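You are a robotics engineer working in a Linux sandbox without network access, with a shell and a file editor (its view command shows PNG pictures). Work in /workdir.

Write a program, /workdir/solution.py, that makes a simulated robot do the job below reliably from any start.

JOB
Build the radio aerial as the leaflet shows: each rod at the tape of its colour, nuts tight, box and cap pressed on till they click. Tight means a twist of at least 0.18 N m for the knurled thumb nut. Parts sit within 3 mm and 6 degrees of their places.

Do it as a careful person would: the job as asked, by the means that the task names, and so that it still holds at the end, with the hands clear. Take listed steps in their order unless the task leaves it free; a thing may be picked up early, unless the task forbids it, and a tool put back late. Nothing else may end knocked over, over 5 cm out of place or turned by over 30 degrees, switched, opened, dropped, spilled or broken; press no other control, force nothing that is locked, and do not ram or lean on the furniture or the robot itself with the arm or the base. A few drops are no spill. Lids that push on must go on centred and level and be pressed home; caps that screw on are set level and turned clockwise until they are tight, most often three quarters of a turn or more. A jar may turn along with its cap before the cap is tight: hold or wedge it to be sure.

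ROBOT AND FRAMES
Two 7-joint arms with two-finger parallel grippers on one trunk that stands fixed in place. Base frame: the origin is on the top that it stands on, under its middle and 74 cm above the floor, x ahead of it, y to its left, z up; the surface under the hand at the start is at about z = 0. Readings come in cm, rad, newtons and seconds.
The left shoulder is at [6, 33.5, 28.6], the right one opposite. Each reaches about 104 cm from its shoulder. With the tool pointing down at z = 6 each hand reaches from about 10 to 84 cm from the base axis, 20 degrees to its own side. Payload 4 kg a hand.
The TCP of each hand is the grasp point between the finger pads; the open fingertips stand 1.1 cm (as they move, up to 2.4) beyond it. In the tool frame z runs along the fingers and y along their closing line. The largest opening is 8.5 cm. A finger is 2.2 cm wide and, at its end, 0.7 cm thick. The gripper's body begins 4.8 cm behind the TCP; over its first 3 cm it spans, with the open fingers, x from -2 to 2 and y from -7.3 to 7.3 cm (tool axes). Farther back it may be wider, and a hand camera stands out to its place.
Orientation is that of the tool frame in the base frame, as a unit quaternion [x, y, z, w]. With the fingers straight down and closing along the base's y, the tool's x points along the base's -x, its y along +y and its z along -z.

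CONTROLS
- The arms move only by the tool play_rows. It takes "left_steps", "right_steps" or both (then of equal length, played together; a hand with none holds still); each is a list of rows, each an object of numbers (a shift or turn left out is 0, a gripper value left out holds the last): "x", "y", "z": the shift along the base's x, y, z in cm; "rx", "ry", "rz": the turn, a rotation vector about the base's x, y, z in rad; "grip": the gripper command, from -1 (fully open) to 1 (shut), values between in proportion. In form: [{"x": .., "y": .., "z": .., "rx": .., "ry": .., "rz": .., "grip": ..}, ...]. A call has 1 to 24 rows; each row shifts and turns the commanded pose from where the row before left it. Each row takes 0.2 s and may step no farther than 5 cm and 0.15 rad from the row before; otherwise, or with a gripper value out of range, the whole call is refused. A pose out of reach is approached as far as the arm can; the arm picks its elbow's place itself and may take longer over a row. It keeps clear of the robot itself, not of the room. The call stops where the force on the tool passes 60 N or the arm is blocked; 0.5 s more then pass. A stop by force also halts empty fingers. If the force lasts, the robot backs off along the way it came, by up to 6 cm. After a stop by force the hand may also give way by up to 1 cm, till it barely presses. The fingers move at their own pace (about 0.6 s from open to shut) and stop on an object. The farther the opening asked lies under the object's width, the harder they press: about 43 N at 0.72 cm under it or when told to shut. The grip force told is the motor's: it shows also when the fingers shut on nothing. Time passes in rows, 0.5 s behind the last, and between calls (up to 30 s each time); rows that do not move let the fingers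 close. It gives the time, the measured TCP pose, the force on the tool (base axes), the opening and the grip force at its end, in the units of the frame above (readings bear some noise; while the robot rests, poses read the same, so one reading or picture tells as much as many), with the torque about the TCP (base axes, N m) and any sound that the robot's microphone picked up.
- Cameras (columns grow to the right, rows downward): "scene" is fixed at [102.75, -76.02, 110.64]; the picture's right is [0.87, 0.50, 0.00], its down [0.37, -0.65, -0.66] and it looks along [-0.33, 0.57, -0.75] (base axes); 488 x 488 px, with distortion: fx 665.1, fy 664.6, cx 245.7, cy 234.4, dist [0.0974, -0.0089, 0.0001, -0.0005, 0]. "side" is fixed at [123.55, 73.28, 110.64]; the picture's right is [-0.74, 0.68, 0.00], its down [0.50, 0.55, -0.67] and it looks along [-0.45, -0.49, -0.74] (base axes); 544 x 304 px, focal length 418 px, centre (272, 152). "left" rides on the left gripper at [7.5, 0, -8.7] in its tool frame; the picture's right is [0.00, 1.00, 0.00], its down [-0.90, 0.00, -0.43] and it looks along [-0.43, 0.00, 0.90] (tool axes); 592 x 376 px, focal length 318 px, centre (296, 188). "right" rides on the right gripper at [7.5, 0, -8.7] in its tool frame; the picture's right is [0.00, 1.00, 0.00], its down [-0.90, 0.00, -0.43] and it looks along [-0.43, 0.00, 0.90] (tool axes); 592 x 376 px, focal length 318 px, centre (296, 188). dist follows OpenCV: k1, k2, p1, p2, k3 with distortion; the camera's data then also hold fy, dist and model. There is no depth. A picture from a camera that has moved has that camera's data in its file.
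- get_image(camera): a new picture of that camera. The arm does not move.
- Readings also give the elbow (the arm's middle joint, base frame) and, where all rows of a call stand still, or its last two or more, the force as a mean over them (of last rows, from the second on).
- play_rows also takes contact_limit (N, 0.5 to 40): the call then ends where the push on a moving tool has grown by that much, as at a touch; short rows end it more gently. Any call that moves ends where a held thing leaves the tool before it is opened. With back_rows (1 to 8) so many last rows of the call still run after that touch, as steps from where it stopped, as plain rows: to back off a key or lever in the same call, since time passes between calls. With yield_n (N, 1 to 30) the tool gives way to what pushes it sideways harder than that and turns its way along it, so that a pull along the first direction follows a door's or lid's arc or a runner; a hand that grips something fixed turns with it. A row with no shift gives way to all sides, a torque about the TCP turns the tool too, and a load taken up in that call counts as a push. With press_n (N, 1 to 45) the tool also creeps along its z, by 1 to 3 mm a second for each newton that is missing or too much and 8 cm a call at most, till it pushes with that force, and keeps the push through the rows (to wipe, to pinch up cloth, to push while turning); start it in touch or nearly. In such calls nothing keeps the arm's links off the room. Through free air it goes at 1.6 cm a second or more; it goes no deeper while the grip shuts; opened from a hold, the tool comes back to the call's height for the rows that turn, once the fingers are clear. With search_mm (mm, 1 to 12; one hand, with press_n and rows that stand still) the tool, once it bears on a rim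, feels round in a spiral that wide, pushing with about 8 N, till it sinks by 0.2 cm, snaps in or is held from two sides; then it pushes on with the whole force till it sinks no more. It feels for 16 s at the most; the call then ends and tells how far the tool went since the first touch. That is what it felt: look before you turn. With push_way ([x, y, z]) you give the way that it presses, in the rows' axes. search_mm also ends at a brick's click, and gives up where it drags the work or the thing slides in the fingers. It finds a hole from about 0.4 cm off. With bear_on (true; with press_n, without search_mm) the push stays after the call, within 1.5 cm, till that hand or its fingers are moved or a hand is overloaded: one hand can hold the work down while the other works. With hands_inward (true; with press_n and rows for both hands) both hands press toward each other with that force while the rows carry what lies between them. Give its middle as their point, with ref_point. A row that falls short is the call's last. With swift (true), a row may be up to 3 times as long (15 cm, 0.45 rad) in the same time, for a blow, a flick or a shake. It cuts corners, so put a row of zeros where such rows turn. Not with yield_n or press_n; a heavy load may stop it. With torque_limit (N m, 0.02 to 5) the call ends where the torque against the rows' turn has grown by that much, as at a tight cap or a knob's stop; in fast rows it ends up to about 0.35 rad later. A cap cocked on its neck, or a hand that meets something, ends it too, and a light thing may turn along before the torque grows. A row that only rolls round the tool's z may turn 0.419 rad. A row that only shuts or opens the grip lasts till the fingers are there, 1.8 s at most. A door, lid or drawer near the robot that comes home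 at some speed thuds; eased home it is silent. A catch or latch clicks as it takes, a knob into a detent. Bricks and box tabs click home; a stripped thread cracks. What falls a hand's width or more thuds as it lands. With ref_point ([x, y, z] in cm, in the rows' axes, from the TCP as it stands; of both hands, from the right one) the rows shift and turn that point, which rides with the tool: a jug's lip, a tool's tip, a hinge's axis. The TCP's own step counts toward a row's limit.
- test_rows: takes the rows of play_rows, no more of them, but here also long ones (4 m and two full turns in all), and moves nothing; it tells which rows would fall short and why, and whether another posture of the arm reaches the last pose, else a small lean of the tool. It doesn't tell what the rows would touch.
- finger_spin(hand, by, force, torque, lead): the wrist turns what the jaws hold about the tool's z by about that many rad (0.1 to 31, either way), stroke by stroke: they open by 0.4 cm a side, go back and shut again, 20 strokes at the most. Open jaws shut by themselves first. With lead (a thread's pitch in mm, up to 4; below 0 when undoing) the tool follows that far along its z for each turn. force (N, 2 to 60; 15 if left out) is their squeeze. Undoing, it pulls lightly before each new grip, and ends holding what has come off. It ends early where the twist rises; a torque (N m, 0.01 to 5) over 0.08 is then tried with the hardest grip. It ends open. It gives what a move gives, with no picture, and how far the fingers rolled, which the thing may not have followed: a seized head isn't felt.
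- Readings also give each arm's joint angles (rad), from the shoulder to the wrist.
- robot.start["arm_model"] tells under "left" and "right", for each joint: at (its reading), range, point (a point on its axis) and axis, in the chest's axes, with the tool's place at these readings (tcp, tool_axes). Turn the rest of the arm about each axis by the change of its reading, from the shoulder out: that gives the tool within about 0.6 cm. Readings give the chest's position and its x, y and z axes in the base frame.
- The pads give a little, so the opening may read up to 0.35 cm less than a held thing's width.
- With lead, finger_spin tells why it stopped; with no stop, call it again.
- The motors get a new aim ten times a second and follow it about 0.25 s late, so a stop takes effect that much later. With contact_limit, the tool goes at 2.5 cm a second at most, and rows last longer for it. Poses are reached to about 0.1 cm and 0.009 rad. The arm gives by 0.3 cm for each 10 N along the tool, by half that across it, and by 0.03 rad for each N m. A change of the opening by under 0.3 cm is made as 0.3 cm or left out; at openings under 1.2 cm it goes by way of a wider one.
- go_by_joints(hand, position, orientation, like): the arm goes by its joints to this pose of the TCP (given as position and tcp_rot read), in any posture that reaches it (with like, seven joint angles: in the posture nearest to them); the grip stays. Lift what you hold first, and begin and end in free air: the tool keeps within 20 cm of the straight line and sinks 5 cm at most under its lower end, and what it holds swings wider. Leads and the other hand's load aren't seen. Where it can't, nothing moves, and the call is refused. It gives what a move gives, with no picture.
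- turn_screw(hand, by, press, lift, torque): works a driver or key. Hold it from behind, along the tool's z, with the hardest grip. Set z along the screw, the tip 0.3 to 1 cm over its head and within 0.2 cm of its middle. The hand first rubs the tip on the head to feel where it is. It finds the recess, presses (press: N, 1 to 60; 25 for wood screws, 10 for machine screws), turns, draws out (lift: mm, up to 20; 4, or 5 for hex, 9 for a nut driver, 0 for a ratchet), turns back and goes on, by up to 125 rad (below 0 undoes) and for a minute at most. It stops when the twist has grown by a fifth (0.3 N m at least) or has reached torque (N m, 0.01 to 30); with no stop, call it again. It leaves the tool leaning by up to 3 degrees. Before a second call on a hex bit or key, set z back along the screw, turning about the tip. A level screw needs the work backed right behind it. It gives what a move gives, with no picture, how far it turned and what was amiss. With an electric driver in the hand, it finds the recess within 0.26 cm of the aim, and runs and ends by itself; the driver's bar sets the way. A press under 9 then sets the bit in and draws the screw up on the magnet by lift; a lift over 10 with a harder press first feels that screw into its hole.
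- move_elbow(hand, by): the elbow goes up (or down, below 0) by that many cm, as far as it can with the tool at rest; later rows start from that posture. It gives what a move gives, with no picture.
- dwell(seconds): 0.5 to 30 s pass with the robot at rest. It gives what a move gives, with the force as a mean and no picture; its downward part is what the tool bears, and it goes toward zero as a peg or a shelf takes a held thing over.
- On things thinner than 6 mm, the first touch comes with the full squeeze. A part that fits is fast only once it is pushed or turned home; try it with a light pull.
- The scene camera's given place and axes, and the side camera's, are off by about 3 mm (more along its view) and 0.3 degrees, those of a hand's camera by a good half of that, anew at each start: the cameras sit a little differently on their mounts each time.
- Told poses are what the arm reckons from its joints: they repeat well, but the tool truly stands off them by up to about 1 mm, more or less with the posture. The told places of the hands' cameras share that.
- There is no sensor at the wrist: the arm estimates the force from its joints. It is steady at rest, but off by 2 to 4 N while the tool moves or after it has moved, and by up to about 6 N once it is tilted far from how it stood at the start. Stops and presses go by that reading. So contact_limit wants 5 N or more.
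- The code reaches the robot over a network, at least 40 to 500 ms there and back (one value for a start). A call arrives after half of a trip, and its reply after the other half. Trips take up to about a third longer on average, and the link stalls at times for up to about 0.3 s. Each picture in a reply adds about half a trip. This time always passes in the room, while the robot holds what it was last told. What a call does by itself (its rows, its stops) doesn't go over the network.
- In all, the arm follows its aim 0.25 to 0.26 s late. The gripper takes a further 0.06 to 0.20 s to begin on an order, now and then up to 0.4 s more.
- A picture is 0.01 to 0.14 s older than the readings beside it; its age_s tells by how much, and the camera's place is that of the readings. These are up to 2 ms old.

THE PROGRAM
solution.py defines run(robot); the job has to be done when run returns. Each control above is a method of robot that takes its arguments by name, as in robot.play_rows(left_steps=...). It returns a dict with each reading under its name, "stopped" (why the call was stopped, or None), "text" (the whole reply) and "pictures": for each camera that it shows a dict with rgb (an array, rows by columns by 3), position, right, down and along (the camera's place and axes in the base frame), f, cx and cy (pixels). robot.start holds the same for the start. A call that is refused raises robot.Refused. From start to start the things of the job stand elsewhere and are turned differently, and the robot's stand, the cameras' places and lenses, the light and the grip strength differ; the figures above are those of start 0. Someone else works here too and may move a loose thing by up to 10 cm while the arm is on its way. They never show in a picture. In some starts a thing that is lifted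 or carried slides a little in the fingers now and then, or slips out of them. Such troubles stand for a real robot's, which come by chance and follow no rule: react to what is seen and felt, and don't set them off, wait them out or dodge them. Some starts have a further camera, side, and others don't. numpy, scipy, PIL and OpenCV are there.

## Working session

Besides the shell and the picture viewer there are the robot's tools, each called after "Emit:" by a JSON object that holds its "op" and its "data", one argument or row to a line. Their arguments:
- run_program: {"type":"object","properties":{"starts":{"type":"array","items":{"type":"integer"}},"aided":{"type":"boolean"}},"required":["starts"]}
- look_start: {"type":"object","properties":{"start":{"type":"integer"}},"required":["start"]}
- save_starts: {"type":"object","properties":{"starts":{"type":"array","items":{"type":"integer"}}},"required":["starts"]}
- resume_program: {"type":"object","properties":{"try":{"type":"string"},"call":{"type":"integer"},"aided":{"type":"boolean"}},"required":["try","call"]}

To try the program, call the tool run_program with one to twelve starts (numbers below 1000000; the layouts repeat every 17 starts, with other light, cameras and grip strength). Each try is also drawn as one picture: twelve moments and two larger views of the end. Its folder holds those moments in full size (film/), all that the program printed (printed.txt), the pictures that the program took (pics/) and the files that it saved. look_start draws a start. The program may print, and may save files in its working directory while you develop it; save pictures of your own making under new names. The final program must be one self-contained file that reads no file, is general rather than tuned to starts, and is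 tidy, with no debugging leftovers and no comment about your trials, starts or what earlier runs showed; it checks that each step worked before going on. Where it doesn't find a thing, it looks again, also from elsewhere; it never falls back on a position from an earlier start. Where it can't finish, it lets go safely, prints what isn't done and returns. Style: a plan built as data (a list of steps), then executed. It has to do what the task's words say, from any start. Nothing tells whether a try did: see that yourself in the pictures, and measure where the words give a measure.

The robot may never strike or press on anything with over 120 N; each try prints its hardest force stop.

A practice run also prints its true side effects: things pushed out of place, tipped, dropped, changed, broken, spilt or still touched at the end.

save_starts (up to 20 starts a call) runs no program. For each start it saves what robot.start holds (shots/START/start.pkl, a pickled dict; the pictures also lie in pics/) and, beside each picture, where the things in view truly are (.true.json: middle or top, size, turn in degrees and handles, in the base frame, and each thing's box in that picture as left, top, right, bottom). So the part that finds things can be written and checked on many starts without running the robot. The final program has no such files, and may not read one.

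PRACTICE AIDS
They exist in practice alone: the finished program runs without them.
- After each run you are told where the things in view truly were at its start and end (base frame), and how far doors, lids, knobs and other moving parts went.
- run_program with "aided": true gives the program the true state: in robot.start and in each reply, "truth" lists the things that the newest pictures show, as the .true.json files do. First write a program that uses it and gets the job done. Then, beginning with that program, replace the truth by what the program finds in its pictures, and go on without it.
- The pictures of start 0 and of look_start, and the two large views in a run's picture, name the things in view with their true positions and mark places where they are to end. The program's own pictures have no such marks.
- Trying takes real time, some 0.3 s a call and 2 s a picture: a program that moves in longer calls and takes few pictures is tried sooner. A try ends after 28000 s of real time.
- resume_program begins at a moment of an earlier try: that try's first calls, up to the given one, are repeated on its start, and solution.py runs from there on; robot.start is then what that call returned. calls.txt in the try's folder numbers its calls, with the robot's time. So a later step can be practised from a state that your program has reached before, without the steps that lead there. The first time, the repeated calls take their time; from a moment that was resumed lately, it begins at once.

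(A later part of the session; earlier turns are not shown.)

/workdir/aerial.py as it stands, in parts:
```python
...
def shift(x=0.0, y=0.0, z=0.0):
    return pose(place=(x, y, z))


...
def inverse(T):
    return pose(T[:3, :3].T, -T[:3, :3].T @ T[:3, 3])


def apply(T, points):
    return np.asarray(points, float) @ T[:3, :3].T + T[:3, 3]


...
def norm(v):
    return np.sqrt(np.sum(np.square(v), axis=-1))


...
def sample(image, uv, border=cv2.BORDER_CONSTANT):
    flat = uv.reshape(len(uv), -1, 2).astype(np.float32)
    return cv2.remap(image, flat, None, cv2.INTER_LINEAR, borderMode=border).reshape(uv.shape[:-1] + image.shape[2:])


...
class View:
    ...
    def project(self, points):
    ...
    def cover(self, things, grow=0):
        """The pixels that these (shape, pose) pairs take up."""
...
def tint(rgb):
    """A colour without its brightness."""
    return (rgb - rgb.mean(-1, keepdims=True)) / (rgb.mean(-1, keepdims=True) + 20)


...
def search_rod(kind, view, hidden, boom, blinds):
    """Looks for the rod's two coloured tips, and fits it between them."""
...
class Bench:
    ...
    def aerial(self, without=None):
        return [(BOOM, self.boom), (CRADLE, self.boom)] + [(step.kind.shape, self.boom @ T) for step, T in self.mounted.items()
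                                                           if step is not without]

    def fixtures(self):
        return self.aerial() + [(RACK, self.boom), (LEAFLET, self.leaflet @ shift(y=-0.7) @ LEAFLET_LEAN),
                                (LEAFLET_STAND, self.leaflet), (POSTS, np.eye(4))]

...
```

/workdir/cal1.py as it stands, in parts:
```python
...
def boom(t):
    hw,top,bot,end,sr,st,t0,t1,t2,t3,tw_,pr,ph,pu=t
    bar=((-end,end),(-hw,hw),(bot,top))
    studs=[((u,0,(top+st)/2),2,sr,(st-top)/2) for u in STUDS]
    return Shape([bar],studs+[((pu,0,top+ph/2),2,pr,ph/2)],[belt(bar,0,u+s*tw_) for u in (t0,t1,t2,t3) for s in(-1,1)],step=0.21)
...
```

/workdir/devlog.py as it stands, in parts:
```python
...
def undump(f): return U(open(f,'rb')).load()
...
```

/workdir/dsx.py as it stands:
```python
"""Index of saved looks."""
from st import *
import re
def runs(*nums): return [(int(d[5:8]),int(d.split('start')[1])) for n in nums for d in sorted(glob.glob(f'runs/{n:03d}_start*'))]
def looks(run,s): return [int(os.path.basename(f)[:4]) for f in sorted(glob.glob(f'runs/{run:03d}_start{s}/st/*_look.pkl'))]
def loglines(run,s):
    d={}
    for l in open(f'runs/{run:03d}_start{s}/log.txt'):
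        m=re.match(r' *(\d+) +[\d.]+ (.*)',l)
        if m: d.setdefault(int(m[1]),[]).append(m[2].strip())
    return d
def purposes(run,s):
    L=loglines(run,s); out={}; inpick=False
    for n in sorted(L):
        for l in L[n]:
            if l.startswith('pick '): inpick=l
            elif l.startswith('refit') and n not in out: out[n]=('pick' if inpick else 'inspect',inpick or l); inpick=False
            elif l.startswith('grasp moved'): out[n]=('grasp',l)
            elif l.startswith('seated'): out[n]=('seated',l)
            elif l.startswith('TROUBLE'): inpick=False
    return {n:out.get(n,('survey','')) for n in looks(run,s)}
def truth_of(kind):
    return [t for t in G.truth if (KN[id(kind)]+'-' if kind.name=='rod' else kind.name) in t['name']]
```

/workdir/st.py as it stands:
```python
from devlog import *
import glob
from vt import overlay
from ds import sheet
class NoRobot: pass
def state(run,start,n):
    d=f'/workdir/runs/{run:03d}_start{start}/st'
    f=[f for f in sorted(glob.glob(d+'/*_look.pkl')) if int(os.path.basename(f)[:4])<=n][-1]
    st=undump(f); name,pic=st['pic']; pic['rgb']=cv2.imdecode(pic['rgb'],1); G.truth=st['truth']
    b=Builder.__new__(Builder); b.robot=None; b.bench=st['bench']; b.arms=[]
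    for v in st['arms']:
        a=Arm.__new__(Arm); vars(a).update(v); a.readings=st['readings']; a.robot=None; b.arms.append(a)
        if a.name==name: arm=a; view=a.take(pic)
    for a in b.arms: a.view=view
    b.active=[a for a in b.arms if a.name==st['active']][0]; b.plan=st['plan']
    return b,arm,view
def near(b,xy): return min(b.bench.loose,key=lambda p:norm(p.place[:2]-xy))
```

View /tmp/a.png

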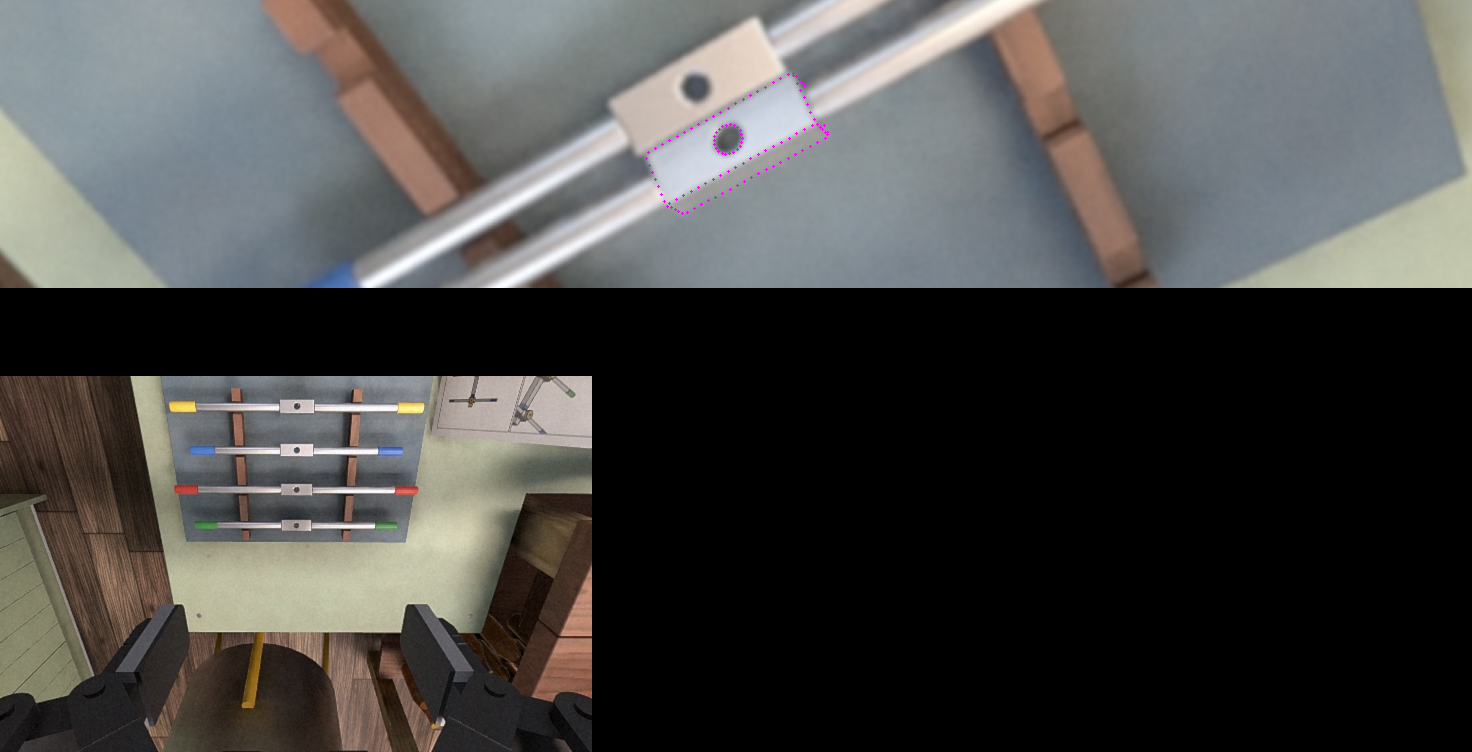

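```bash
cd /workdir && cat > v5.py <<'EOF'
from dsx import *
for run,s in runs(13,14):
    P=purposes(run,s); later=[k for k in P if k>22][0]; bench=state(run,s,later)[0].bench
    n=[k for k in P if k>=7 and undump(f'runs/{run:03d}_start{s}/st/{k:04d}_look.pkl')['pic'][0] in('left','right')][0]
    b,arm,view=state(run,s,n); out=[]
    tints=tint(cv2.GaussianBlur(view.rgb,(0,0),1))
    for c,k in RODS.items():
        t=truth_of(k)[0]; T=bench.boom@shift(apply(inverse(bench.boom),t['centre'])[0],0,2.57)
        uv=view.project(apply(T,[(0,e*(k.size[1]/2-1.5),0) for e in(-1,1)])); tt=sample(tints,uv[:,None])[:,0]; lk=tt@(TINTS[c]/norm(TINTS[c]))
        hidden=view.cover([bench.fixtures()[0]]+bench.fixtures()[-3:]+view.blinds,2)
        f=search_rod(k,view,hidden,bench.boom,bench.aerial())
        out.append(f"{c[0]} {lk.min():.2f}/{(lk/norm(tt)).min():.2f} "+(f"{f.share:.2f}" if f else 'NONE'))
    print(s,n,' | '.join(out))
EOF
OMP_NUM_THREADS=1 python3 v5.py
```

```text
0 9 r 0.64/1.00 0.88 | y 0.33/0.99 0.83 | g 0.30/0.98 NONE | b 0.37/1.00 0.80
1 9 r 0.68/1.00 0.82 | y 0.63/1.00 0.82 | g 0.37/0.99 0.83 | b 0.50/1.00 0.72
10 9 r 0.66/1.00 0.82 | y 0.43/1.00 0.80 | g 0.36/0.99 0.79 | b 0.40/1.00 0.77
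3 9 r 0.62/0.99 0.84 | y 0.39/0.98 0.88 | g 0.37/0.99 0.70 | b 0.44/1.00 0.79
19 7 r 0.73/0.99 0.87 | y 0.64/1.00 0.77 | g 0.40/0.98 0.88 | b 0.46/1.00 0.80
21 9 r 0.69/1.00 0.81 | y 0.51/1.00 0.73 | g 0.34/0.98 0.72 | b 0.36/1.00 0.71
22 9 r 0.58/0.99 0.84 | y 0.41/0.98 0.88 | g 0.38/0.99 0.69 | b 0.45/1.00 0.80
23 8 r 0.74/0.99 0.90 | y 0.42/0.99 0.83 | g 0.34/0.92 0.90 | b 0.37/1.00 0.80
24 8 r 0.49/0.99 0.77 | y 0.32/0.98 0.79 | g 0.34/0.95 0.71 | b 0.33/1.00 0.73
25 8 r 0.77/1.00 0.93 | y 0.69/1.00 0.82 | g 0.38/0.98 0.86 | b 0.47/1.00 0.81
26 10 r 0.45/0.98 0.68 | y 0.51/0.98 0.54 | g 0.24/0.89 NONE | b 0.32/1.00 0.67
28 9 r 0.77/1.00 0.83 | y 0.36/0.98 0.82 | g 0.39/0.98 0.86 | b 0.45/1.00 0.76
29 10 r 0.77/1.00 0.88 | y 0.56/1.00 0.80 | g 0.39/0.96 0.86 | b 0.40/1.00 0.74
30 7 r 0.72/1.00 0.85 | y 0.56/1.00 0.83 | g 0.37/0.99 0.90 | b 0.45/1.00 0.81
31 9 r 0.72/1.00 0.83 | y 0.70/1.00 0.71 | g 0.41/0.99 0.77 | b 0.48/1.00 0.67
33 9 r 0.73/1.00 0.86 | y 0.58/1.00 0.81 | g 0.38/0.98 0.83 | b 0.47/1.00 0.83
```

```bash
cd /workdir && ls && wc -l src/*.py aerial.py && cat mk && cat solution.py
```

```text
F
L
__pycache__
aerial.py
aerial_014.py
build.py
cal1.pkl
cal1.py
cal2.py
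collect.py
crop.py
d.py
dbg1.py
dev.py
devlog.py
ds.py
dsx.py
e1.py
e2.py
e3.py
e4.py
ed.py
ev1.pkl
ev1.py
ev1s.py
exp1.py
falses.py
joint.py
m0.txt
m1.txt
mk
mock.py
mont.py
ortho.py
padcal.pkl
pics
prof.py
runs
shots
solution.py
src
st.py
start0
t1.py
t2.py
t3.py
t4.pkl
t4.py
t5.py
t6.py
t7.py
t8.py
truth.py
v1.py
v2.py
v3.py
v4.py
v5.py
view
vt.py
   203 src/10_geometry.py
   146 src/20_things.py
   185 src/30_fit.py
    73 src/40_find.py
   230 src/45_parts.py
   190 src/50_arm.py
   144 src/60_bench.py
   243 src/70_plan.py
   444 src/80_job.py
  1858 aerial.py
  3716 total
#!/bin/bash
# mk 'args of devlog.run' [extra module]
cat > /workdir/solution.py <<EOT
import os,sys
os.environ["OMP_NUM_THREADS"]=os.environ["OPENBLAS_NUM_THREADS"]="1"
sys.path.insert(0,"/workdir")
import devlog
${2:+import $2}
def run(robot): devlog.run(robot${1:+,$1})
EOT
import os,sys
os.environ["OMP_NUM_THREADS"]=os.environ["OPENBLAS_NUM_THREADS"]="1"
sys.path.insert(0,"/workdir")
import devlog

def run(robot): devlog.run(robot,resume='/workdir/runs/014_start21/st/'+[f for f in sorted(os.listdir('/workdir/runs/014_start21/st')) if 'step' in f][-1],upto=8)
```

```bash
cd /workdir && cat src/10_geometry.py src/20_things.py
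```

```text
"""Builds the radio aerial: saddles, rods, thumb nuts, feed box and weather cap.

Lengths are in cm and angles in rad. Poses are 4 x 4 matrices. The boom's frame lies on the
table under the boom's middle, with x along it towards the rod rack and z up.
"""
import copy
import heapq
import itertools
from collections import Counter
from dataclasses import dataclass
from functools import cached_property, lru_cache

import cv2
import numpy as np
from scipy.spatial.transform import Rotation

X, Y, Z = np.eye(3)


# ---------------------------------------------------------------- poses

def pose(rotation=None, place=(0, 0, 0)):
    T = np.eye(4)
    if rotation is not None:
        T[:3, :3] = rotation
    T[:3, 3] = place
    return T


def shift(x=0.0, y=0.0, z=0.0):
    return pose(place=(x, y, z))


def turn(vector):
    return pose(cv2.Rodrigues(np.asarray(vector, float))[0])


def inverse(T):
    return pose(T[:3, :3].T, -T[:3, :3].T @ T[:3, 3])


def apply(T, points):
    return np.asarray(points, float) @ T[:3, :3].T + T[:3, 3]


def rotvec(T):
    return Rotation.from_matrix(T[:3, :3]).as_rotvec()


def norm(v):
    return np.sqrt(np.sum(np.square(v), axis=-1))


def angle(a, b):
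    return float(np.arccos(np.clip(a @ b / (norm(a) * norm(b)), -1, 1)))


def tilt(T):
    return angle(T[:3, 2], Z)


def wrap(a):
    return (a + np.pi) % (2 * np.pi) - np.pi


def swing(a, b):
    """The shortest turn that takes direction a to direction b, as a rotation vector."""
    axis = np.cross(a, b)
    return axis / norm(axis) * angle(a, b) if norm(axis) > 1e-9 else np.zeros(3)


def at(T, place):
    return pose(T[:3, :3], place)


# ---------------------------------------------------------------- shapes

def line(a, b, step=0.2):
    """Points along a straight edge, each with the bit of the edge that it stands for."""
    a, b = np.array(a, float), np.array(b, float)
    n = max(1, round(norm(b - a) / step))
    share = (np.arange(n)[:, None] + 0.5) / n
    return np.hstack([a + share * (b - a), np.tile((b - a) / n, (n, 1))])


def ring(centre, radius, axis=2, step=0.2):
    n = max(10, round(2 * np.pi * radius / step))
    a, b = np.eye(3)[(axis + 1) % 3], np.eye(3)[(axis + 2) % 3]
    t = np.arange(n)[:, None] * 2 * np.pi / n
    return np.hstack([centre + radius * (np.cos(t) * a + np.sin(t) * b),
                      2 * np.pi * radius / n * (np.cos(t) * b - np.sin(t) * a)])


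def belt(box, axis, level, step=0.2):
    """A line right round a box, at this level along one of its axes."""
    i, j = (axis + 1) % 3, (axis + 2) % 3
    corners = np.full((5, 3), float(level))
    corners[:, i] = np.take(box[i], [0, 1, 1, 0, 0])
    corners[:, j] = np.take(box[j], [0, 0, 1, 1, 0])
    return np.vstack([line(a, b, step) for a, b in zip(corners, corners[1:])])


def mirrored(box, axis):
    other = list(box)
    other[axis] = (-box[axis][1], -box[axis][0])
    return [box, tuple(other)]


class Shape:
    """A rigid thing made of boxes (three ranges) and drums (centre, axis, radius, half length).

    Marks are further lines that show in a picture, such as holes and the borders of tapes. Shiny
    drums mirror the room, so their edges are not looked for.
    """

    def __init__(self, boxes=(), drums=(), marks=(), shiny=(), step=0.2):
        ranges = np.array(boxes, float).reshape(-1, 3, 2)
        self.low, self.high = ranges[..., 0], ranges[..., 1]
        self.drums = [(np.array(c, float), a, r, h) for c, a, r, h in list(drums) + list(shiny)]
        self.matt = self.drums[:len(drums)]
        self.step = step
        edges = [self._box_edges(ranges, step) if len(ranges) else np.zeros((0, 6))]
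        for centre, axis, radius, half in self.matt:
            edges += [ring(centre + end * half * np.eye(3)[axis], radius, axis, step) for end in (-1, 1)]
        edges = np.vstack(edges + list(marks))
        self.edges = edges[self.distance(edges[:, :3]) > -0.02]
        self.pieces = [np.array(list(itertools.product(*np.linspace(low, high, 5).T))) for low, high in zip(self.low, self.high)]
        self.pieces += [np.vstack([ring(centre + level * np.eye(3)[axis], radius, axis, 2 * step)[:, :3]
                                   for level in np.linspace(-half, half, 2 + int(2 * half / max(radius, 0.7)))])
                        for centre, axis, radius, half in self.drums]
        self.points = np.vstack([self.edges[:, :3]] + self.pieces[len(self.low):])
        self.radius = norm(self.points).max()
        self.bounds = self.points.min(0), self.points.max(0)

    @cached_property
    def skin(self):
        """Points all over the surface."""
        spacing = max(0.5, 1.5 * self.step)
        lattices = [np.stack(np.meshgrid(*(np.linspace(a, b, 2 + int((b - a) / spacing)) for a, b in zip(low, high))), -1)
                    for low, high in zip(self.low, self.high)]
        points = np.vstack([lattice.reshape(-1, 3) for lattice in lattices] + self.pieces[len(self.low):])
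        return points[self.distance(points) > -0.02]

    def _box_edges(self, ranges, step):
        """The boxes' edges, without those that lie flush in a face of the whole."""
        kept = []
        for box, axis in itertools.product(ranges, range(3)):
            i, j = (axis + 1) % 3, (axis + 2) % 3
            for a, b in itertools.product(box[i], box[j]):
                ends = np.zeros((2, 3))
                ends[:, axis], ends[:, i], ends[:, j] = box[axis], a, b
                edge = line(*ends, step)
                filled = sum(self.distance(edge[:, :3] + 0.01 * (s * np.eye(3)[i] + t * np.eye(3)[j])) < 0
                             for s in (-1, 1) for t in (-1, 1))
                kept.append(edge[filled % 2 == 1])
        return np.vstack(kept)

    def distance(self, points):
        """The signed distance of each point from the surface."""
        best = np.full(len(points), np.inf)
        if len(self.low):
            d = np.maximum(self.low - points[:, None], points[:, None] - self.high)
            best = (norm(np.maximum(d, 0)) + np.minimum(d.max(-1), 0)).min(1)
        for centre, axis, radius, half in self.drums:
            p = points - centre
            along, out = np.abs(p[:, axis]) - half, np.hypot(p[:, axis - 1], p[:, axis - 2]) - radius
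            best = np.minimum(best, np.hypot(np.maximum(along, 0), np.maximum(out, 0))
                              + np.minimum(np.maximum(along, out), 0))
        return best

    def hides(self, points, eye, shrink=0.015):
        """Which points are hidden from the eye by this shape, made smaller by shrink."""
        ray = eye - points
        ray[np.abs(ray) < 1e-9] = 1e-9
        hidden = np.zeros(len(points), bool)
        if len(self.low):
            a = (self.low + shrink - points[:, None]) / ray[:, None]
            b = (self.high - shrink - points[:, None]) / ray[:, None]
            hidden = (np.maximum(np.minimum(a, b).max(-1), 0) < np.minimum(np.maximum(a, b).min(-1), 1)).any(1)
        for centre, axis, radius, half in self.drums:
            p, flat = points - centre, [axis - 1, axis - 2]
            a, b = (shrink - half - p[:, axis]) / ray[:, axis], (half - shrink - p[:, axis]) / ray[:, axis]
            square = np.sum(ray[:, flat] ** 2, 1)
            middle = -np.sum(p[:, flat] * ray[:, flat], 1) / square
            width = np.sqrt(np.maximum(middle ** 2 - (np.sum(p[:, flat] ** 2, 1) - (radius - shrink) ** 2) / square, 0))
            hidden |= (np.maximum(np.maximum(np.minimum(a, b), middle - width), 0)
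                       < np.minimum(np.minimum(np.maximum(a, b), middle + width), 1))
        return hidden

    def outline(self, eye):
        """The edges that are seen from the eye, with the flanks of the drums."""
        edges = [self.edges]
        for centre, axis, radius, half in self.matt:
            along = np.eye(3)[axis]
            out = (eye - centre) * (1 - along)
            far = norm(out)
            if far > 1.5 * radius:
                cos = radius / far
                for side in (-1, 1):
                    p = centre + radius / far * (cos * out + side * np.sqrt(1 - cos ** 2) * np.cross(along, out))
                    edges.append(line(p - half * along, p + half * along, self.step))
        edges = np.vstack(edges)
        return edges[~self.hides(edges[:, :3], eye)]


# ---------------------------------------------------------------- the things of the job

BOARD_TOP, BOOM_TOP, STUD_TOP = 0.9, 4.5, 8.1
BOARD_HALF = np.array([43.0, 16.0])
STUDS = (-17.0, -7.0, 5.0, 17.0)
TAPES = (-14.8, -9.2, 2.8, 14.8)
PIN = -1.0
NOTCHES, NOTCH_HEIGHT = (25.4, 30.2, 35.0, 39.8), 2.57      # of the rod rack
TUBE = 0.9


def make_boom():
    bar = ((-20, 20), (-0.975, 0.975), (2.55, BOOM_TOP - 0.05))
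    studs = [((u, 0, 6.2), 2, 0.29, 1.8) for u in STUDS]
    tapes = [belt(bar, 0, u + side * 0.66) for u in TAPES for side in (-1, 1)]
    return Shape([bar], studs + [((PIN, 0, 4.78), 2, 0.49, 0.34)], tapes)


def make_cradle():
    blocks = [((u - 1.1, u + 1.1), v, (BOARD_TOP, 4.08)) for u in (-12, 11) for v in ((-3, -1.1), (1.1, 3))]
    return Shape(blocks + mirrored(((20.15, 21.25), (-1.95, 1.95), (BOARD_TOP, 3.65)), 0), step=0.4)


def make_leaflet():
    """In the frame of its printed face, which leans back from the middle of its lower edge."""
    return Shape([((-21, 21), (0, 0.3), (0, 29.7))], step=0.7)


def make_saddle():
    plate = ((-1.295, 1.295), (-1.79, 1.79), (-0.29, 0.47))
    legs = mirrored((plate[0], (1.07, 1.79), (-1.08, -0.29)), 1)
    walls = mirrored(((0.78, 1.295), plate[1], (0.47, 1.08)), 0)
    return Shape([plate] + legs + walls, marks=[ring((0, 0, z), 0.36, step=0.1) for z in plate[2]])


def make_rod(length):
    block = ((-0.68, 0.68), (-1.97, 1.97), (-0.54, 0.54))
    tips = [((0, end * (length / 2 - 1.56), 0), 1, 0.53, 1.47) for end in (-1, 1)]
    holes = [ring((0, 0, z), 0.345, step=0.1) for z in block[2]]
    return Shape([block], tips, holes, shiny=[((0, 0, 0), 1, TUBE / 2, length / 2 - 0.3)])


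def make_nut():
    holes = [ring((0, 0, z), 0.295, step=0.1) for z in (-0.7, 0.68)]
    return Shape(drums=[((0, 0, 0.22), 2, 1.31, 0.38)], marks=holes + [ring((0, 0, -0.7), 0.62)],
                 shiny=[((0, 0, -0.2), 2, 1.15, 0.15), ((0, 0, -0.5), 2, 0.62, 0.2)])


def make_box():
    body = ((-1.98, 1.98), (-1.77, 1.77), (-1.73, 1.05))
    rails = mirrored((body[0], (1.07, 1.77), (-2.49, -1.73)), 1)
    marks = [belt(body, 2, -1.73), belt(body, 2, -0.76), ring((0, 0, 2.5), 0.6)]
    return Shape([body] + rails, [((0, 0, 1.72), 2, 0.74, 0.67)], marks)


def make_cap():
    return Shape(drums=[((0, 0, 0), 2, 1.165, 0.91)])


def fingertip(opening):
    """How far the fingertips stand beyond the TCP."""
    return float(np.sqrt(5.75 ** 2 - (opening / 2 - 0.55) ** 2)) - 3.3


def make_pads(opening):
    """The lines of the finger pads that the hand's own camera sees."""
    w, t = opening / 2, fingertip(opening)
    lines = [((1.075, 0.157, -3.6), (1.075, 0.157, -0.6)), ((1.075, 0.675, -3.6), (1.075, 0.675, -0.6)),
             ((1.075, 0.2, -3.711), (1.075, 0.6, -3.711)), ((0.92, 0.15, -0.062), (0.92, 0.6, -0.062)),
             ((-1.128, 0.012, -3.4), (-1.128, 0.012, -0.6))]
    return Shape(marks=[line(*(np.array(ends) + (0, w, t)) * (1, side, 1), 0.08) for ends in lines for side in (-1, 1)])


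@lru_cache(maxsize=None)
def make_hand(opening, whole=True):
    """The fingers and their links; if whole, also the camera and the wrist."""
    w, t = opening / 2, fingertip(opening)
    knuckles = max(6.2, w + 3.1)
    boxes = (mirrored(((-1.1, 1.1), (w, w + 0.72), (t - 3.8, t)), 1)
             + mirrored(((-0.7, 0.7), (w + 0.7, w + 1.4), (t - 3.8, t - 1.0)), 1)
             + mirrored(((-1.9, 1.9), (w + 0.1, w + 1.6), (t - 7.0, t - 3.8)), 1)
             + mirrored(((-1.4, 1.4), (w + 0.1, w + 3.1), (t - 7.0, t - 4.5)), 1)
             + [((-2, 2), (-knuckles, knuckles), (-9.5, t - 6.8))])
    if not whole:
        return Shape(boxes, step=5)
    boxes += [((5.5, 10.5), (-2, 2), (-12, -7.2)), ((-5.5, 9), (-5, 5), (-18, -11.5))]
    return Shape(boxes, shiny=[((0, 0, -21), 2, 4.7, 14.6)], step=0.5)


MOUNT = pose(np.array([[0, -0.9027, -0.4303], [1, 0, 0], [0, -0.4303, 0.9027]]), (7.5, 0, -8.7))
LEAFLET_LEAN = turn(-0.468 * X)
BOOM, CRADLE, LEAFLET = make_boom(), make_cradle(), make_leaflet()
BOARD = Shape([((-BOARD_HALF[0], BOARD_HALF[0]), (-BOARD_HALF[1], BOARD_HALF[1]), (-0.1, BOARD_TOP))], step=1)
RACK = Shape(mirrored(((23.3, 41.9), (6.5, 7.5), (BOARD_TOP, 2.9)), 1), step=0.5)
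POSTS = Shape(shiny=[((x, y, 18), 2, 6.5, 18) for x, y in ((0, 0), (6, 33.5), (6, -33.5))], step=0.8)
LEAFLET_STAND = Shape([((-21, 21), (0, 19.3), (0, 0.3)), ((-16, 16), (9, 19.3), (0, 17))], step=1)


@dataclass(eq=False)
class Kind:
    name: str
    shape: Shape
    size: tuple             # overall, along its own axes
    colour: str
    closing: tuple          # the axes along which the fingers may close on it
    hold: float             # how far above its middle it is held
    depths: tuple           # how far the fingertips may reach past that point
    proof: tuple            # the least that a picture must bear out: of its edges, of its colour, and of both
    count: int = 1
    round: bool = False

    def twins(self, count=12):
        """The turns that leave it looking the same."""
        if self.round:
            return [turn(a * Z) for a in np.arange(count) * 2 * np.pi / count]
        twins = [np.eye(4), turn(np.pi * Z)]
        return twins + [T @ turn(np.pi * Y) for T in twins] if self.name == "rod" else twins


@dataclass(eq=False)
class Part:
    kind: Kind
    pose: np.ndarray
    seen_from: float = np.inf       # the distance of the nearest look at it
    failures: int = 0

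    @property
    def place(self):
        return self.pose[:3, 3]

    @property
    def solid(self):
        return self.kind.shape, self.pose

    def distance_to(self, point):
        return self.kind.shape.distance(apply(inverse(self.pose), [point]))[0]


SADDLE = Kind("saddle", make_saddle(), (2.6, 3.6, 2.2), "dark", (0, 1), 0.1, (0.55, 0.1), (0.45, 0.4, 0.92), count=4)
NUT = Kind("nut", make_nut(), (2.7, 2.7, 1.4), "gold", (0,), 0.2, (0.5, 0.25), (0.47, 0.38, 0.95), count=4, round=True)
BOX = Kind("box", make_box(), (4.0, 3.6, 5.0), "grey", (1, 0), -0.3, (0.7, 0.2), (0.48, 0.25, 0.88))
CAP = Kind("cap", make_cap(), (2.4, 2.4, 1.9), "orange", (0,), 0.0, (0.4, 0.1), (0.55, 0.5, 1.05), round=True)
RODS = {colour: Kind("rod", make_rod(length), (1.4, length, 1.1), colour, (0,), 0.0, (0.15, -0.05), (0.42, 0, 0))
        for colour, length in (("red", 31.4), ("yellow", 29.4), ("green", 27.4), ("blue", 26.0))}
```

```bash
cd /workdir && cat src/30_fit.py src/40_find.py
```

```text
# ---------------------------------------------------------------- pictures

CHANCE = 0.3     # how well an edge that isn't there is borne out by a cluttered picture


def disc(radius):
    return cv2.getStructuringElement(cv2.MORPH_ELLIPSE, (2 * int(radius) + 1,) * 2)


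def sample(image, uv, border=cv2.BORDER_CONSTANT):
    flat = uv.reshape(len(uv), -1, 2).astype(np.float32)
    return cv2.remap(image, flat, None, cv2.INTER_LINEAR, borderMode=border).reshape(uv.shape[:-1] + image.shape[2:])


def ramp(value, zero, one):
    return np.clip((value - zero) / (one - zero), 0, 1)


def grid(xs, ys, z=0.0):
    return np.stack(np.broadcast_arrays(*np.meshgrid(xs, ys), z), -1)


class View:
    """A picture with its camera. The blinds are (shape, pose) pairs that may hide things."""

    def __init__(self, picture, correction=np.eye(4), blinds=()):
        self.rgb = np.asarray(picture["rgb"])[..., :3].astype(np.float32)
        axes = np.column_stack([picture["right"], picture["down"], picture["along"]])
        self.pose = correction @ pose(Rotation.from_matrix(axes).as_matrix(), picture["position"])
        self.eye = self.pose[:3, 3]
        self.focal = np.array([picture["f"], picture.get("fy") or picture["f"]], float)
        self.centre = np.array([picture["cx"], picture["cy"]], float) - 0.5
        self.lens = np.array(picture["dist"], float) if picture.get("dist") is not None else np.zeros(5)
        self.size = np.array(self.rgb.shape[1::-1])
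        self.blinds = list(blinds)
        self._edge_maps = {}

    def moved(self, T, blinds):
        """The same camera at another pose, to tell what it would show from there."""
        other = copy.copy(self)
        other.pose, other.eye, other.blinds = T, T[:3, 3], blinds
        return other

    def project(self, points):
        p = apply(inverse(self.pose), points)
        xy = p[..., :2] / np.maximum(p[..., 2:], 1e-3)
        if self.lens.any():
            k1, k2, p1, p2, k3 = self.lens[:5]
            x, y = xy[..., :1], xy[..., 1:]
            r = np.minimum(x * x + y * y, 1.5)
            xy = xy * (1 + r * (k1 + r * (k2 + r * k3))) + np.concatenate(
                [2 * p1 * x * y + p2 * (r + 2 * x * x), p1 * (r + 2 * y * y) + 2 * p2 * x * y], -1)
        return xy * self.focal + self.centre

    def at_height(self, pixel, z):
        """Where the ray through a pixel meets this height."""
        xy = ((np.array(pixel, float) - self.centre) / self.focal).reshape(1, 1, 2)
        ray = self.pose[:3, :3] @ np.append(cv2.undistortPoints(xy, np.eye(3), self.lens), 1)
        return self.eye + ray * (z - self.eye[2]) / min(ray[2], -1e-3)

    def shows(self, points, blinds=(), margin=4):
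        uv = self.project(points)
        seen = ((uv > margin) & (uv < self.size - 1 - margin)).all(-1)
        for shape, T in self.blinds + list(blinds):
            if seen.any():
                back = inverse(T)
                seen[seen] = ~shape.hides(apply(back, points[seen]), apply(back, self.eye), shrink=-0.04)
        return seen

    def cover(self, things, grow=0):
        """The pixels that these (shape, pose) pairs take up."""
        mask = np.zeros(self.rgb.shape[:2], np.uint8)
        for shape, T in things:
            for piece in shape.pieces:
                points = apply(T, piece)
                points = points[(points - self.eye) @ self.pose[:3, 2] > 1]
                if len(points) > 2:
                    cv2.fillConvexPoly(mask, cv2.convexHull(np.round(self.project(points) * 4).astype(np.int32)), 1, shift=2)
        return cv2.dilate(mask, disc(grow)) > 0

    def scale(self, point):
        """Pixels to a cm at this point."""
        return self.focal[0] / max((point - self.eye) @ self.pose[:3, 2], 1)

    def colours(self, uv):
        return sample(self.rgb, uv, cv2.BORDER_REPLICATE)

    def trace(self, edges, T, shifts=0):
        """A shape's edges in the picture: pixels, normals and lengths."""
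        uv = self.project(apply(T, edges[:, :3]) + shifts)
        along = (self.project(apply(T, edges[:, :3] + 0.1 * edges[:, 3:]) + shifts) - uv) * 10
        length = np.maximum(norm(along), 1e-6)
        return uv, along[..., ::-1] * (-1, 1) / length[..., None], length

    def edge_maps(self, slack):
        """For each of eight directions, how clearly an edge runs that way within slack pixels."""
        if slack not in self._edge_maps:
            smooth = cv2.GaussianBlur(self.rgb, (0, 0), 0.7 + 0.1 * slack)
            gx, gy = (cv2.Sobel(smooth, -1, *order, scale=0.125) for order in ((1, 0), (0, 1)))
            xx, xy, yy = (np.sum(a * b, -1) for a, b in ((gx, gx), (gx, gy), (gy, gy)))
            slope = np.sqrt(xx + yy) + 1e-6
            clear = (1 - np.exp(-(slope / (smooth.sum(-1) + 90) / 0.022) ** 2)) * (slope / cv2.dilate(slope, disc(1))) ** 4
            way = 0.5 * np.arctan2(2 * xy, xx - yy)
            maps = [cv2.GaussianBlur(cv2.dilate(clear * np.cos(way - k * np.pi / 8) ** 10, disc(slack)), (0, 0), 0.7 * slack)
                    for k in range(8)]
            self._edge_maps[slack] = np.pad(maps, ((0, 0), (1, 1), (1, 1)), constant_values=CHANCE)
        return self._edge_maps[slack]

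    def support(self, uv, normal, length, slack):
        """By how many pixels of these edges the picture does better than chance."""
        way = np.round(np.arctan2(normal[..., 1], normal[..., 0]) * 8 / np.pi).astype(int) % 8
        pixel = np.clip(np.round(uv) + 1, 0, self.size + 1).astype(int)
        return np.sum((self.edge_maps(slack)[way, pixel[..., 1], pixel[..., 0]] - CHANCE) * length, -1)

    def edges_of(self, shape, T, blinds=()):
        edges = shape.outline(apply(inverse(T), self.eye))
        return edges[self.shows(apply(T, edges[:, :3]), blinds)]

    def snap(self, uv, normal, reach):
        """How far along each normal the likeliest edge lies, and how clear it is (0 to 1)."""
        steps = np.arange(-reach - 2, reach + 2.1, 0.5)
        grid = (uv[:, None, None] + steps[:, None, None] * normal[:, None, None]
                + np.array([-2, -1, 0, 1, 2])[:, None] * (normal[:, ::-1] * (1, -1))[:, None, None])
        profile = self.colours(grid).mean(2)
        slope = norm(profile[:, 4:] + profile[:, 3:-1] - profile[:, 1:-3] - profile[:, :-4])
        contrast = slope / (profile[:, 2:-2].sum(-1) + 90)
        before, here, after = slope[:, :-2], slope[:, 1:-1], slope[:, 2:]
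        place = steps[3:-3] + 0.25 * (before - after) / np.minimum(before - 2 * here + after, -1e-6)
        clear = np.where((here > before) & (here >= after), 1 - np.exp(-(contrast[:, 1:-1] / 0.09) ** 2), 0)
        best = np.argmax(clear * np.sqrt(here) * np.exp(-2 * (steps[3:-3] / reach) ** 2), 1)[:, None]
        clear = np.take_along_axis(clear, best, 1)[:, 0]
        return np.where(clear > 0, np.take_along_axis(place, best, 1)[:, 0], 0), clear


def counted_once(uv, normal, length):
    """The lengths of edges in a picture, shared out where several lie on top of each other."""
    uv, normal = uv.astype(np.float32), normal.astype(np.float32)
    across, along = (np.subtract(np.sum(uv * way, 1)[:, None], way @ uv.T) for way in (normal, normal[:, ::-1] * np.float32([1, -1])))
    width = max(float(length.max()), 3)
    near = np.exp(-0.5 * np.minimum(np.square(along / width) + np.square(across / 1.5), 40)) * np.square(np.square(normal @ normal.T))
    return length / np.maximum(near @ length / (2.5 * width), 1)


@dataclass
class Fit:
    pose: np.ndarray
    share: float        # of the edges in sight, the share that the picture bears out
    length: float       # of the edges in sight, in pixels
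    odds: float = 1.0   # how likely such a pose is in itself


def fit(shape, T, views, spread, blinds=(), reaches=(5, 4, 3, 2, 2), prior=None, axes=None):
    """Moves a shape until its edges lie on those in the pictures.

    The spread tells how far it may be from the prior pose: three shifts, then three turns, along
    the given axes (the prior's own if left out).
    """
    prior = T if prior is None else prior
    axes = (prior if axes is None else axes)[:3, :3]
    pull = np.diag(1 / np.square(spread))
    for reach in reaches:
        slopes, misses, weights, traces = [], [], [], []
        for view in views:
            edges = view.edges_of(shape, T, blinds)
            if len(edges):
                uv, normal, length = view.trace(edges, T)
                miss, clear = view.snap(uv, normal, reach)
                points = apply(T, edges[:, :3])
                slope = np.column_stack([np.sum((view.project(points + 0.01 * a) - uv) * normal, 1) * 100
                                         for a in np.eye(3)])
                slopes.append(np.hstack([slope @ axes, np.cross(points - T[:3, 3], slope) @ axes]))
                misses.append(miss), weights.append(clear), traces.append((uv, normal, length))
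        if not slopes:
            return Fit(T, 0.0, 0.0)
        J, miss, clear, length = map(np.concatenate, (slopes, misses, weights, [trace[2] for trace in traces]))
        off = np.concatenate([(T[:3, 3] - prior[:3, 3]) @ axes, rotvec(T @ inverse(prior)) @ axes])
        step = np.zeros(6)
        for width in np.geomspace(reach, max(0.2 * reach, 0.5), 6):
            weight = clear * np.minimum(length, 4) / 4 / (1 + ((miss - J @ step) / width) ** 2) ** 2 / width ** 2
            step = np.linalg.solve(J.T * weight @ J + pull, J.T * weight @ miss - pull @ off)
        T = at(turn(axes @ step[3:]) @ T, T[:3, 3] + axes @ step[:3])
    length = np.concatenate([counted_once(*trace) for trace in traces])
    return Fit(T, np.average(clear * np.exp(-0.5 * ((miss - J @ step) / 0.7) ** 2), weights=length), length.sum())


# ---------------------------------------------------------------- finding the board and the leaflet

TINTS = {"red": (0.9, -0.45, -0.45), "yellow": (0.55, 0.25, -0.8), "green": (-0.45, 0.8, -0.35), "blue": (-0.6, -0.15, 0.8)}


def tint(rgb):
    """A colour without its brightness."""
    return (rgb - rgb.mean(-1, keepdims=True)) / (rgb.mean(-1, keepdims=True) + 20)


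def tape_tints(boom, views):
    """The colour of each tape against the bare metal beside it, from the view that shows it best."""
    found = np.zeros((len(TAPES), 3))
    for view, (i, u) in itertools.product(views, enumerate(TAPES)):
        points = apply(boom, grid([u - 1.3, u, u + 1.3], [-0.4, 0, 0.4], BOOM_TOP))
        if view.shows(points.reshape(-1, 3)).all():
            before, tape, after = tint(view.colours(view.project(points)).mean(0))
            found[i] = max(found[i], tape - (before + after) / 2, key=norm)
    return found


def tape_colours(boom, views):
    """The tapes' colours in their order along the boom, or None if they don't show clearly."""
    found = tape_tints(boom, views)
    likeness = lambda names: [found[i] @ TINTS[name] for i, name in enumerate(names)]
    names = max(itertools.permutations(TINTS), key=lambda names: sum(likeness(names)))
    return names if min(likeness(names)) > 0.12 else None


def find_board(views):
    """The boom's frame, from the board's outline, darker and bluer than the table, and from the boom on it."""
    rim = belt(np.column_stack([BOARD.low[0], BOARD.high[0]]), 2, BOARD_TOP, 4)
    out = np.cross(rim[:, 3:], Z) / norm(rim[:, 3:])[:, None]
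    found = shift(50, 0)
    for step, steps, yaws in ((2, 20, np.arange(0, np.pi, 0.07)), (0.7, 4, np.arange(-4, 5) * 0.02), (0.25, 4, np.arange(-3, 4) * 0.007)):
        span = np.arange(-steps, steps + 1) * step
        shifts, guesses = grid(span, span).reshape(-1, 1, 3), []
        for yaw in yaws:
            T, score = found @ turn(yaw * Z), 0
            for view in views:
                inner, outer = (sample(view.rgb, view.project(apply(T, rim[:, :3] + side * (step + 0.3) * out) + shifts))
                                for side in (-1, 1))
                score = score + (ramp(outer.sum(-1) / (inner.sum(-1) + 1), 1.1, 1.5) * inner.any(-1)
                                 * ramp((tint(inner) - tint(outer)) @ (-0.5, -0.5, 1), 0, 0.1)).sum(-1)
            guesses.append((score.max(), at(T, T[:3, 3] + shifts[score.argmax(), 0])))
        score, found = max(guesses, key=lambda guess: guess[0])
    if score < 0.25 * len(rim):
        return None
    ways = [refit_boom(found @ turn(a * Z), views) for a in (0, np.pi)]
    return max(ways, key=lambda way: norm(tape_tints(way.pose, views)).sum()).pose


def refit_boom(T, views, blinds=()):
    """The boom near a pose that may be a tape's width off."""
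    fits = [fit(BOOM, T @ shift(x, y), views, (1, 1, 0.03, 0.001, 0.001, 0.02), blinds, (5, 4, 3, 2))
            for x in (-1, 0, 1) for y in (-0.3, 0.3)]
    return max(fits, key=lambda f: f.share)


def find_leaflet(boom, views):
    """The leaflet's foot: it stands between the board and the robot, its face towards the board."""
    shifts = grid(np.arange(-24, 28, 1.5), np.arange(14, 34, 1.0)).reshape(-1, 3) @ boom[:3, :3].T
    edges = belt(np.column_stack([LEAFLET.low[0], LEAFLET.high[0]]), 1, 0, 1.5)
    guesses = []
    for yaw in np.arange(-0.44, 0.45, 0.04):
        T = boom @ turn(yaw * Z) @ LEAFLET_LEAN
        score = sum(view.support(*view.trace(edges, T, shifts[:, None]), 3) / view.focal[0] * view.eye[2] for view in views)
        guesses.append((score.max(), at(T, T[:3, 3] + shifts[score.argmax()])))
    guesses.sort(key=lambda guess: -guess[0])
    fits = [fit(LEAFLET, T, views, (2, 2, 0.05, 0.003, 0.003, 0.05), axes=boom, reaches=(6, 5, 4, 3)) for _, T in guesses[:5]]
    return max(fits, key=lambda f: f.length * (f.share - 0.15)).pose @ inverse(LEAFLET_LEAN)
```

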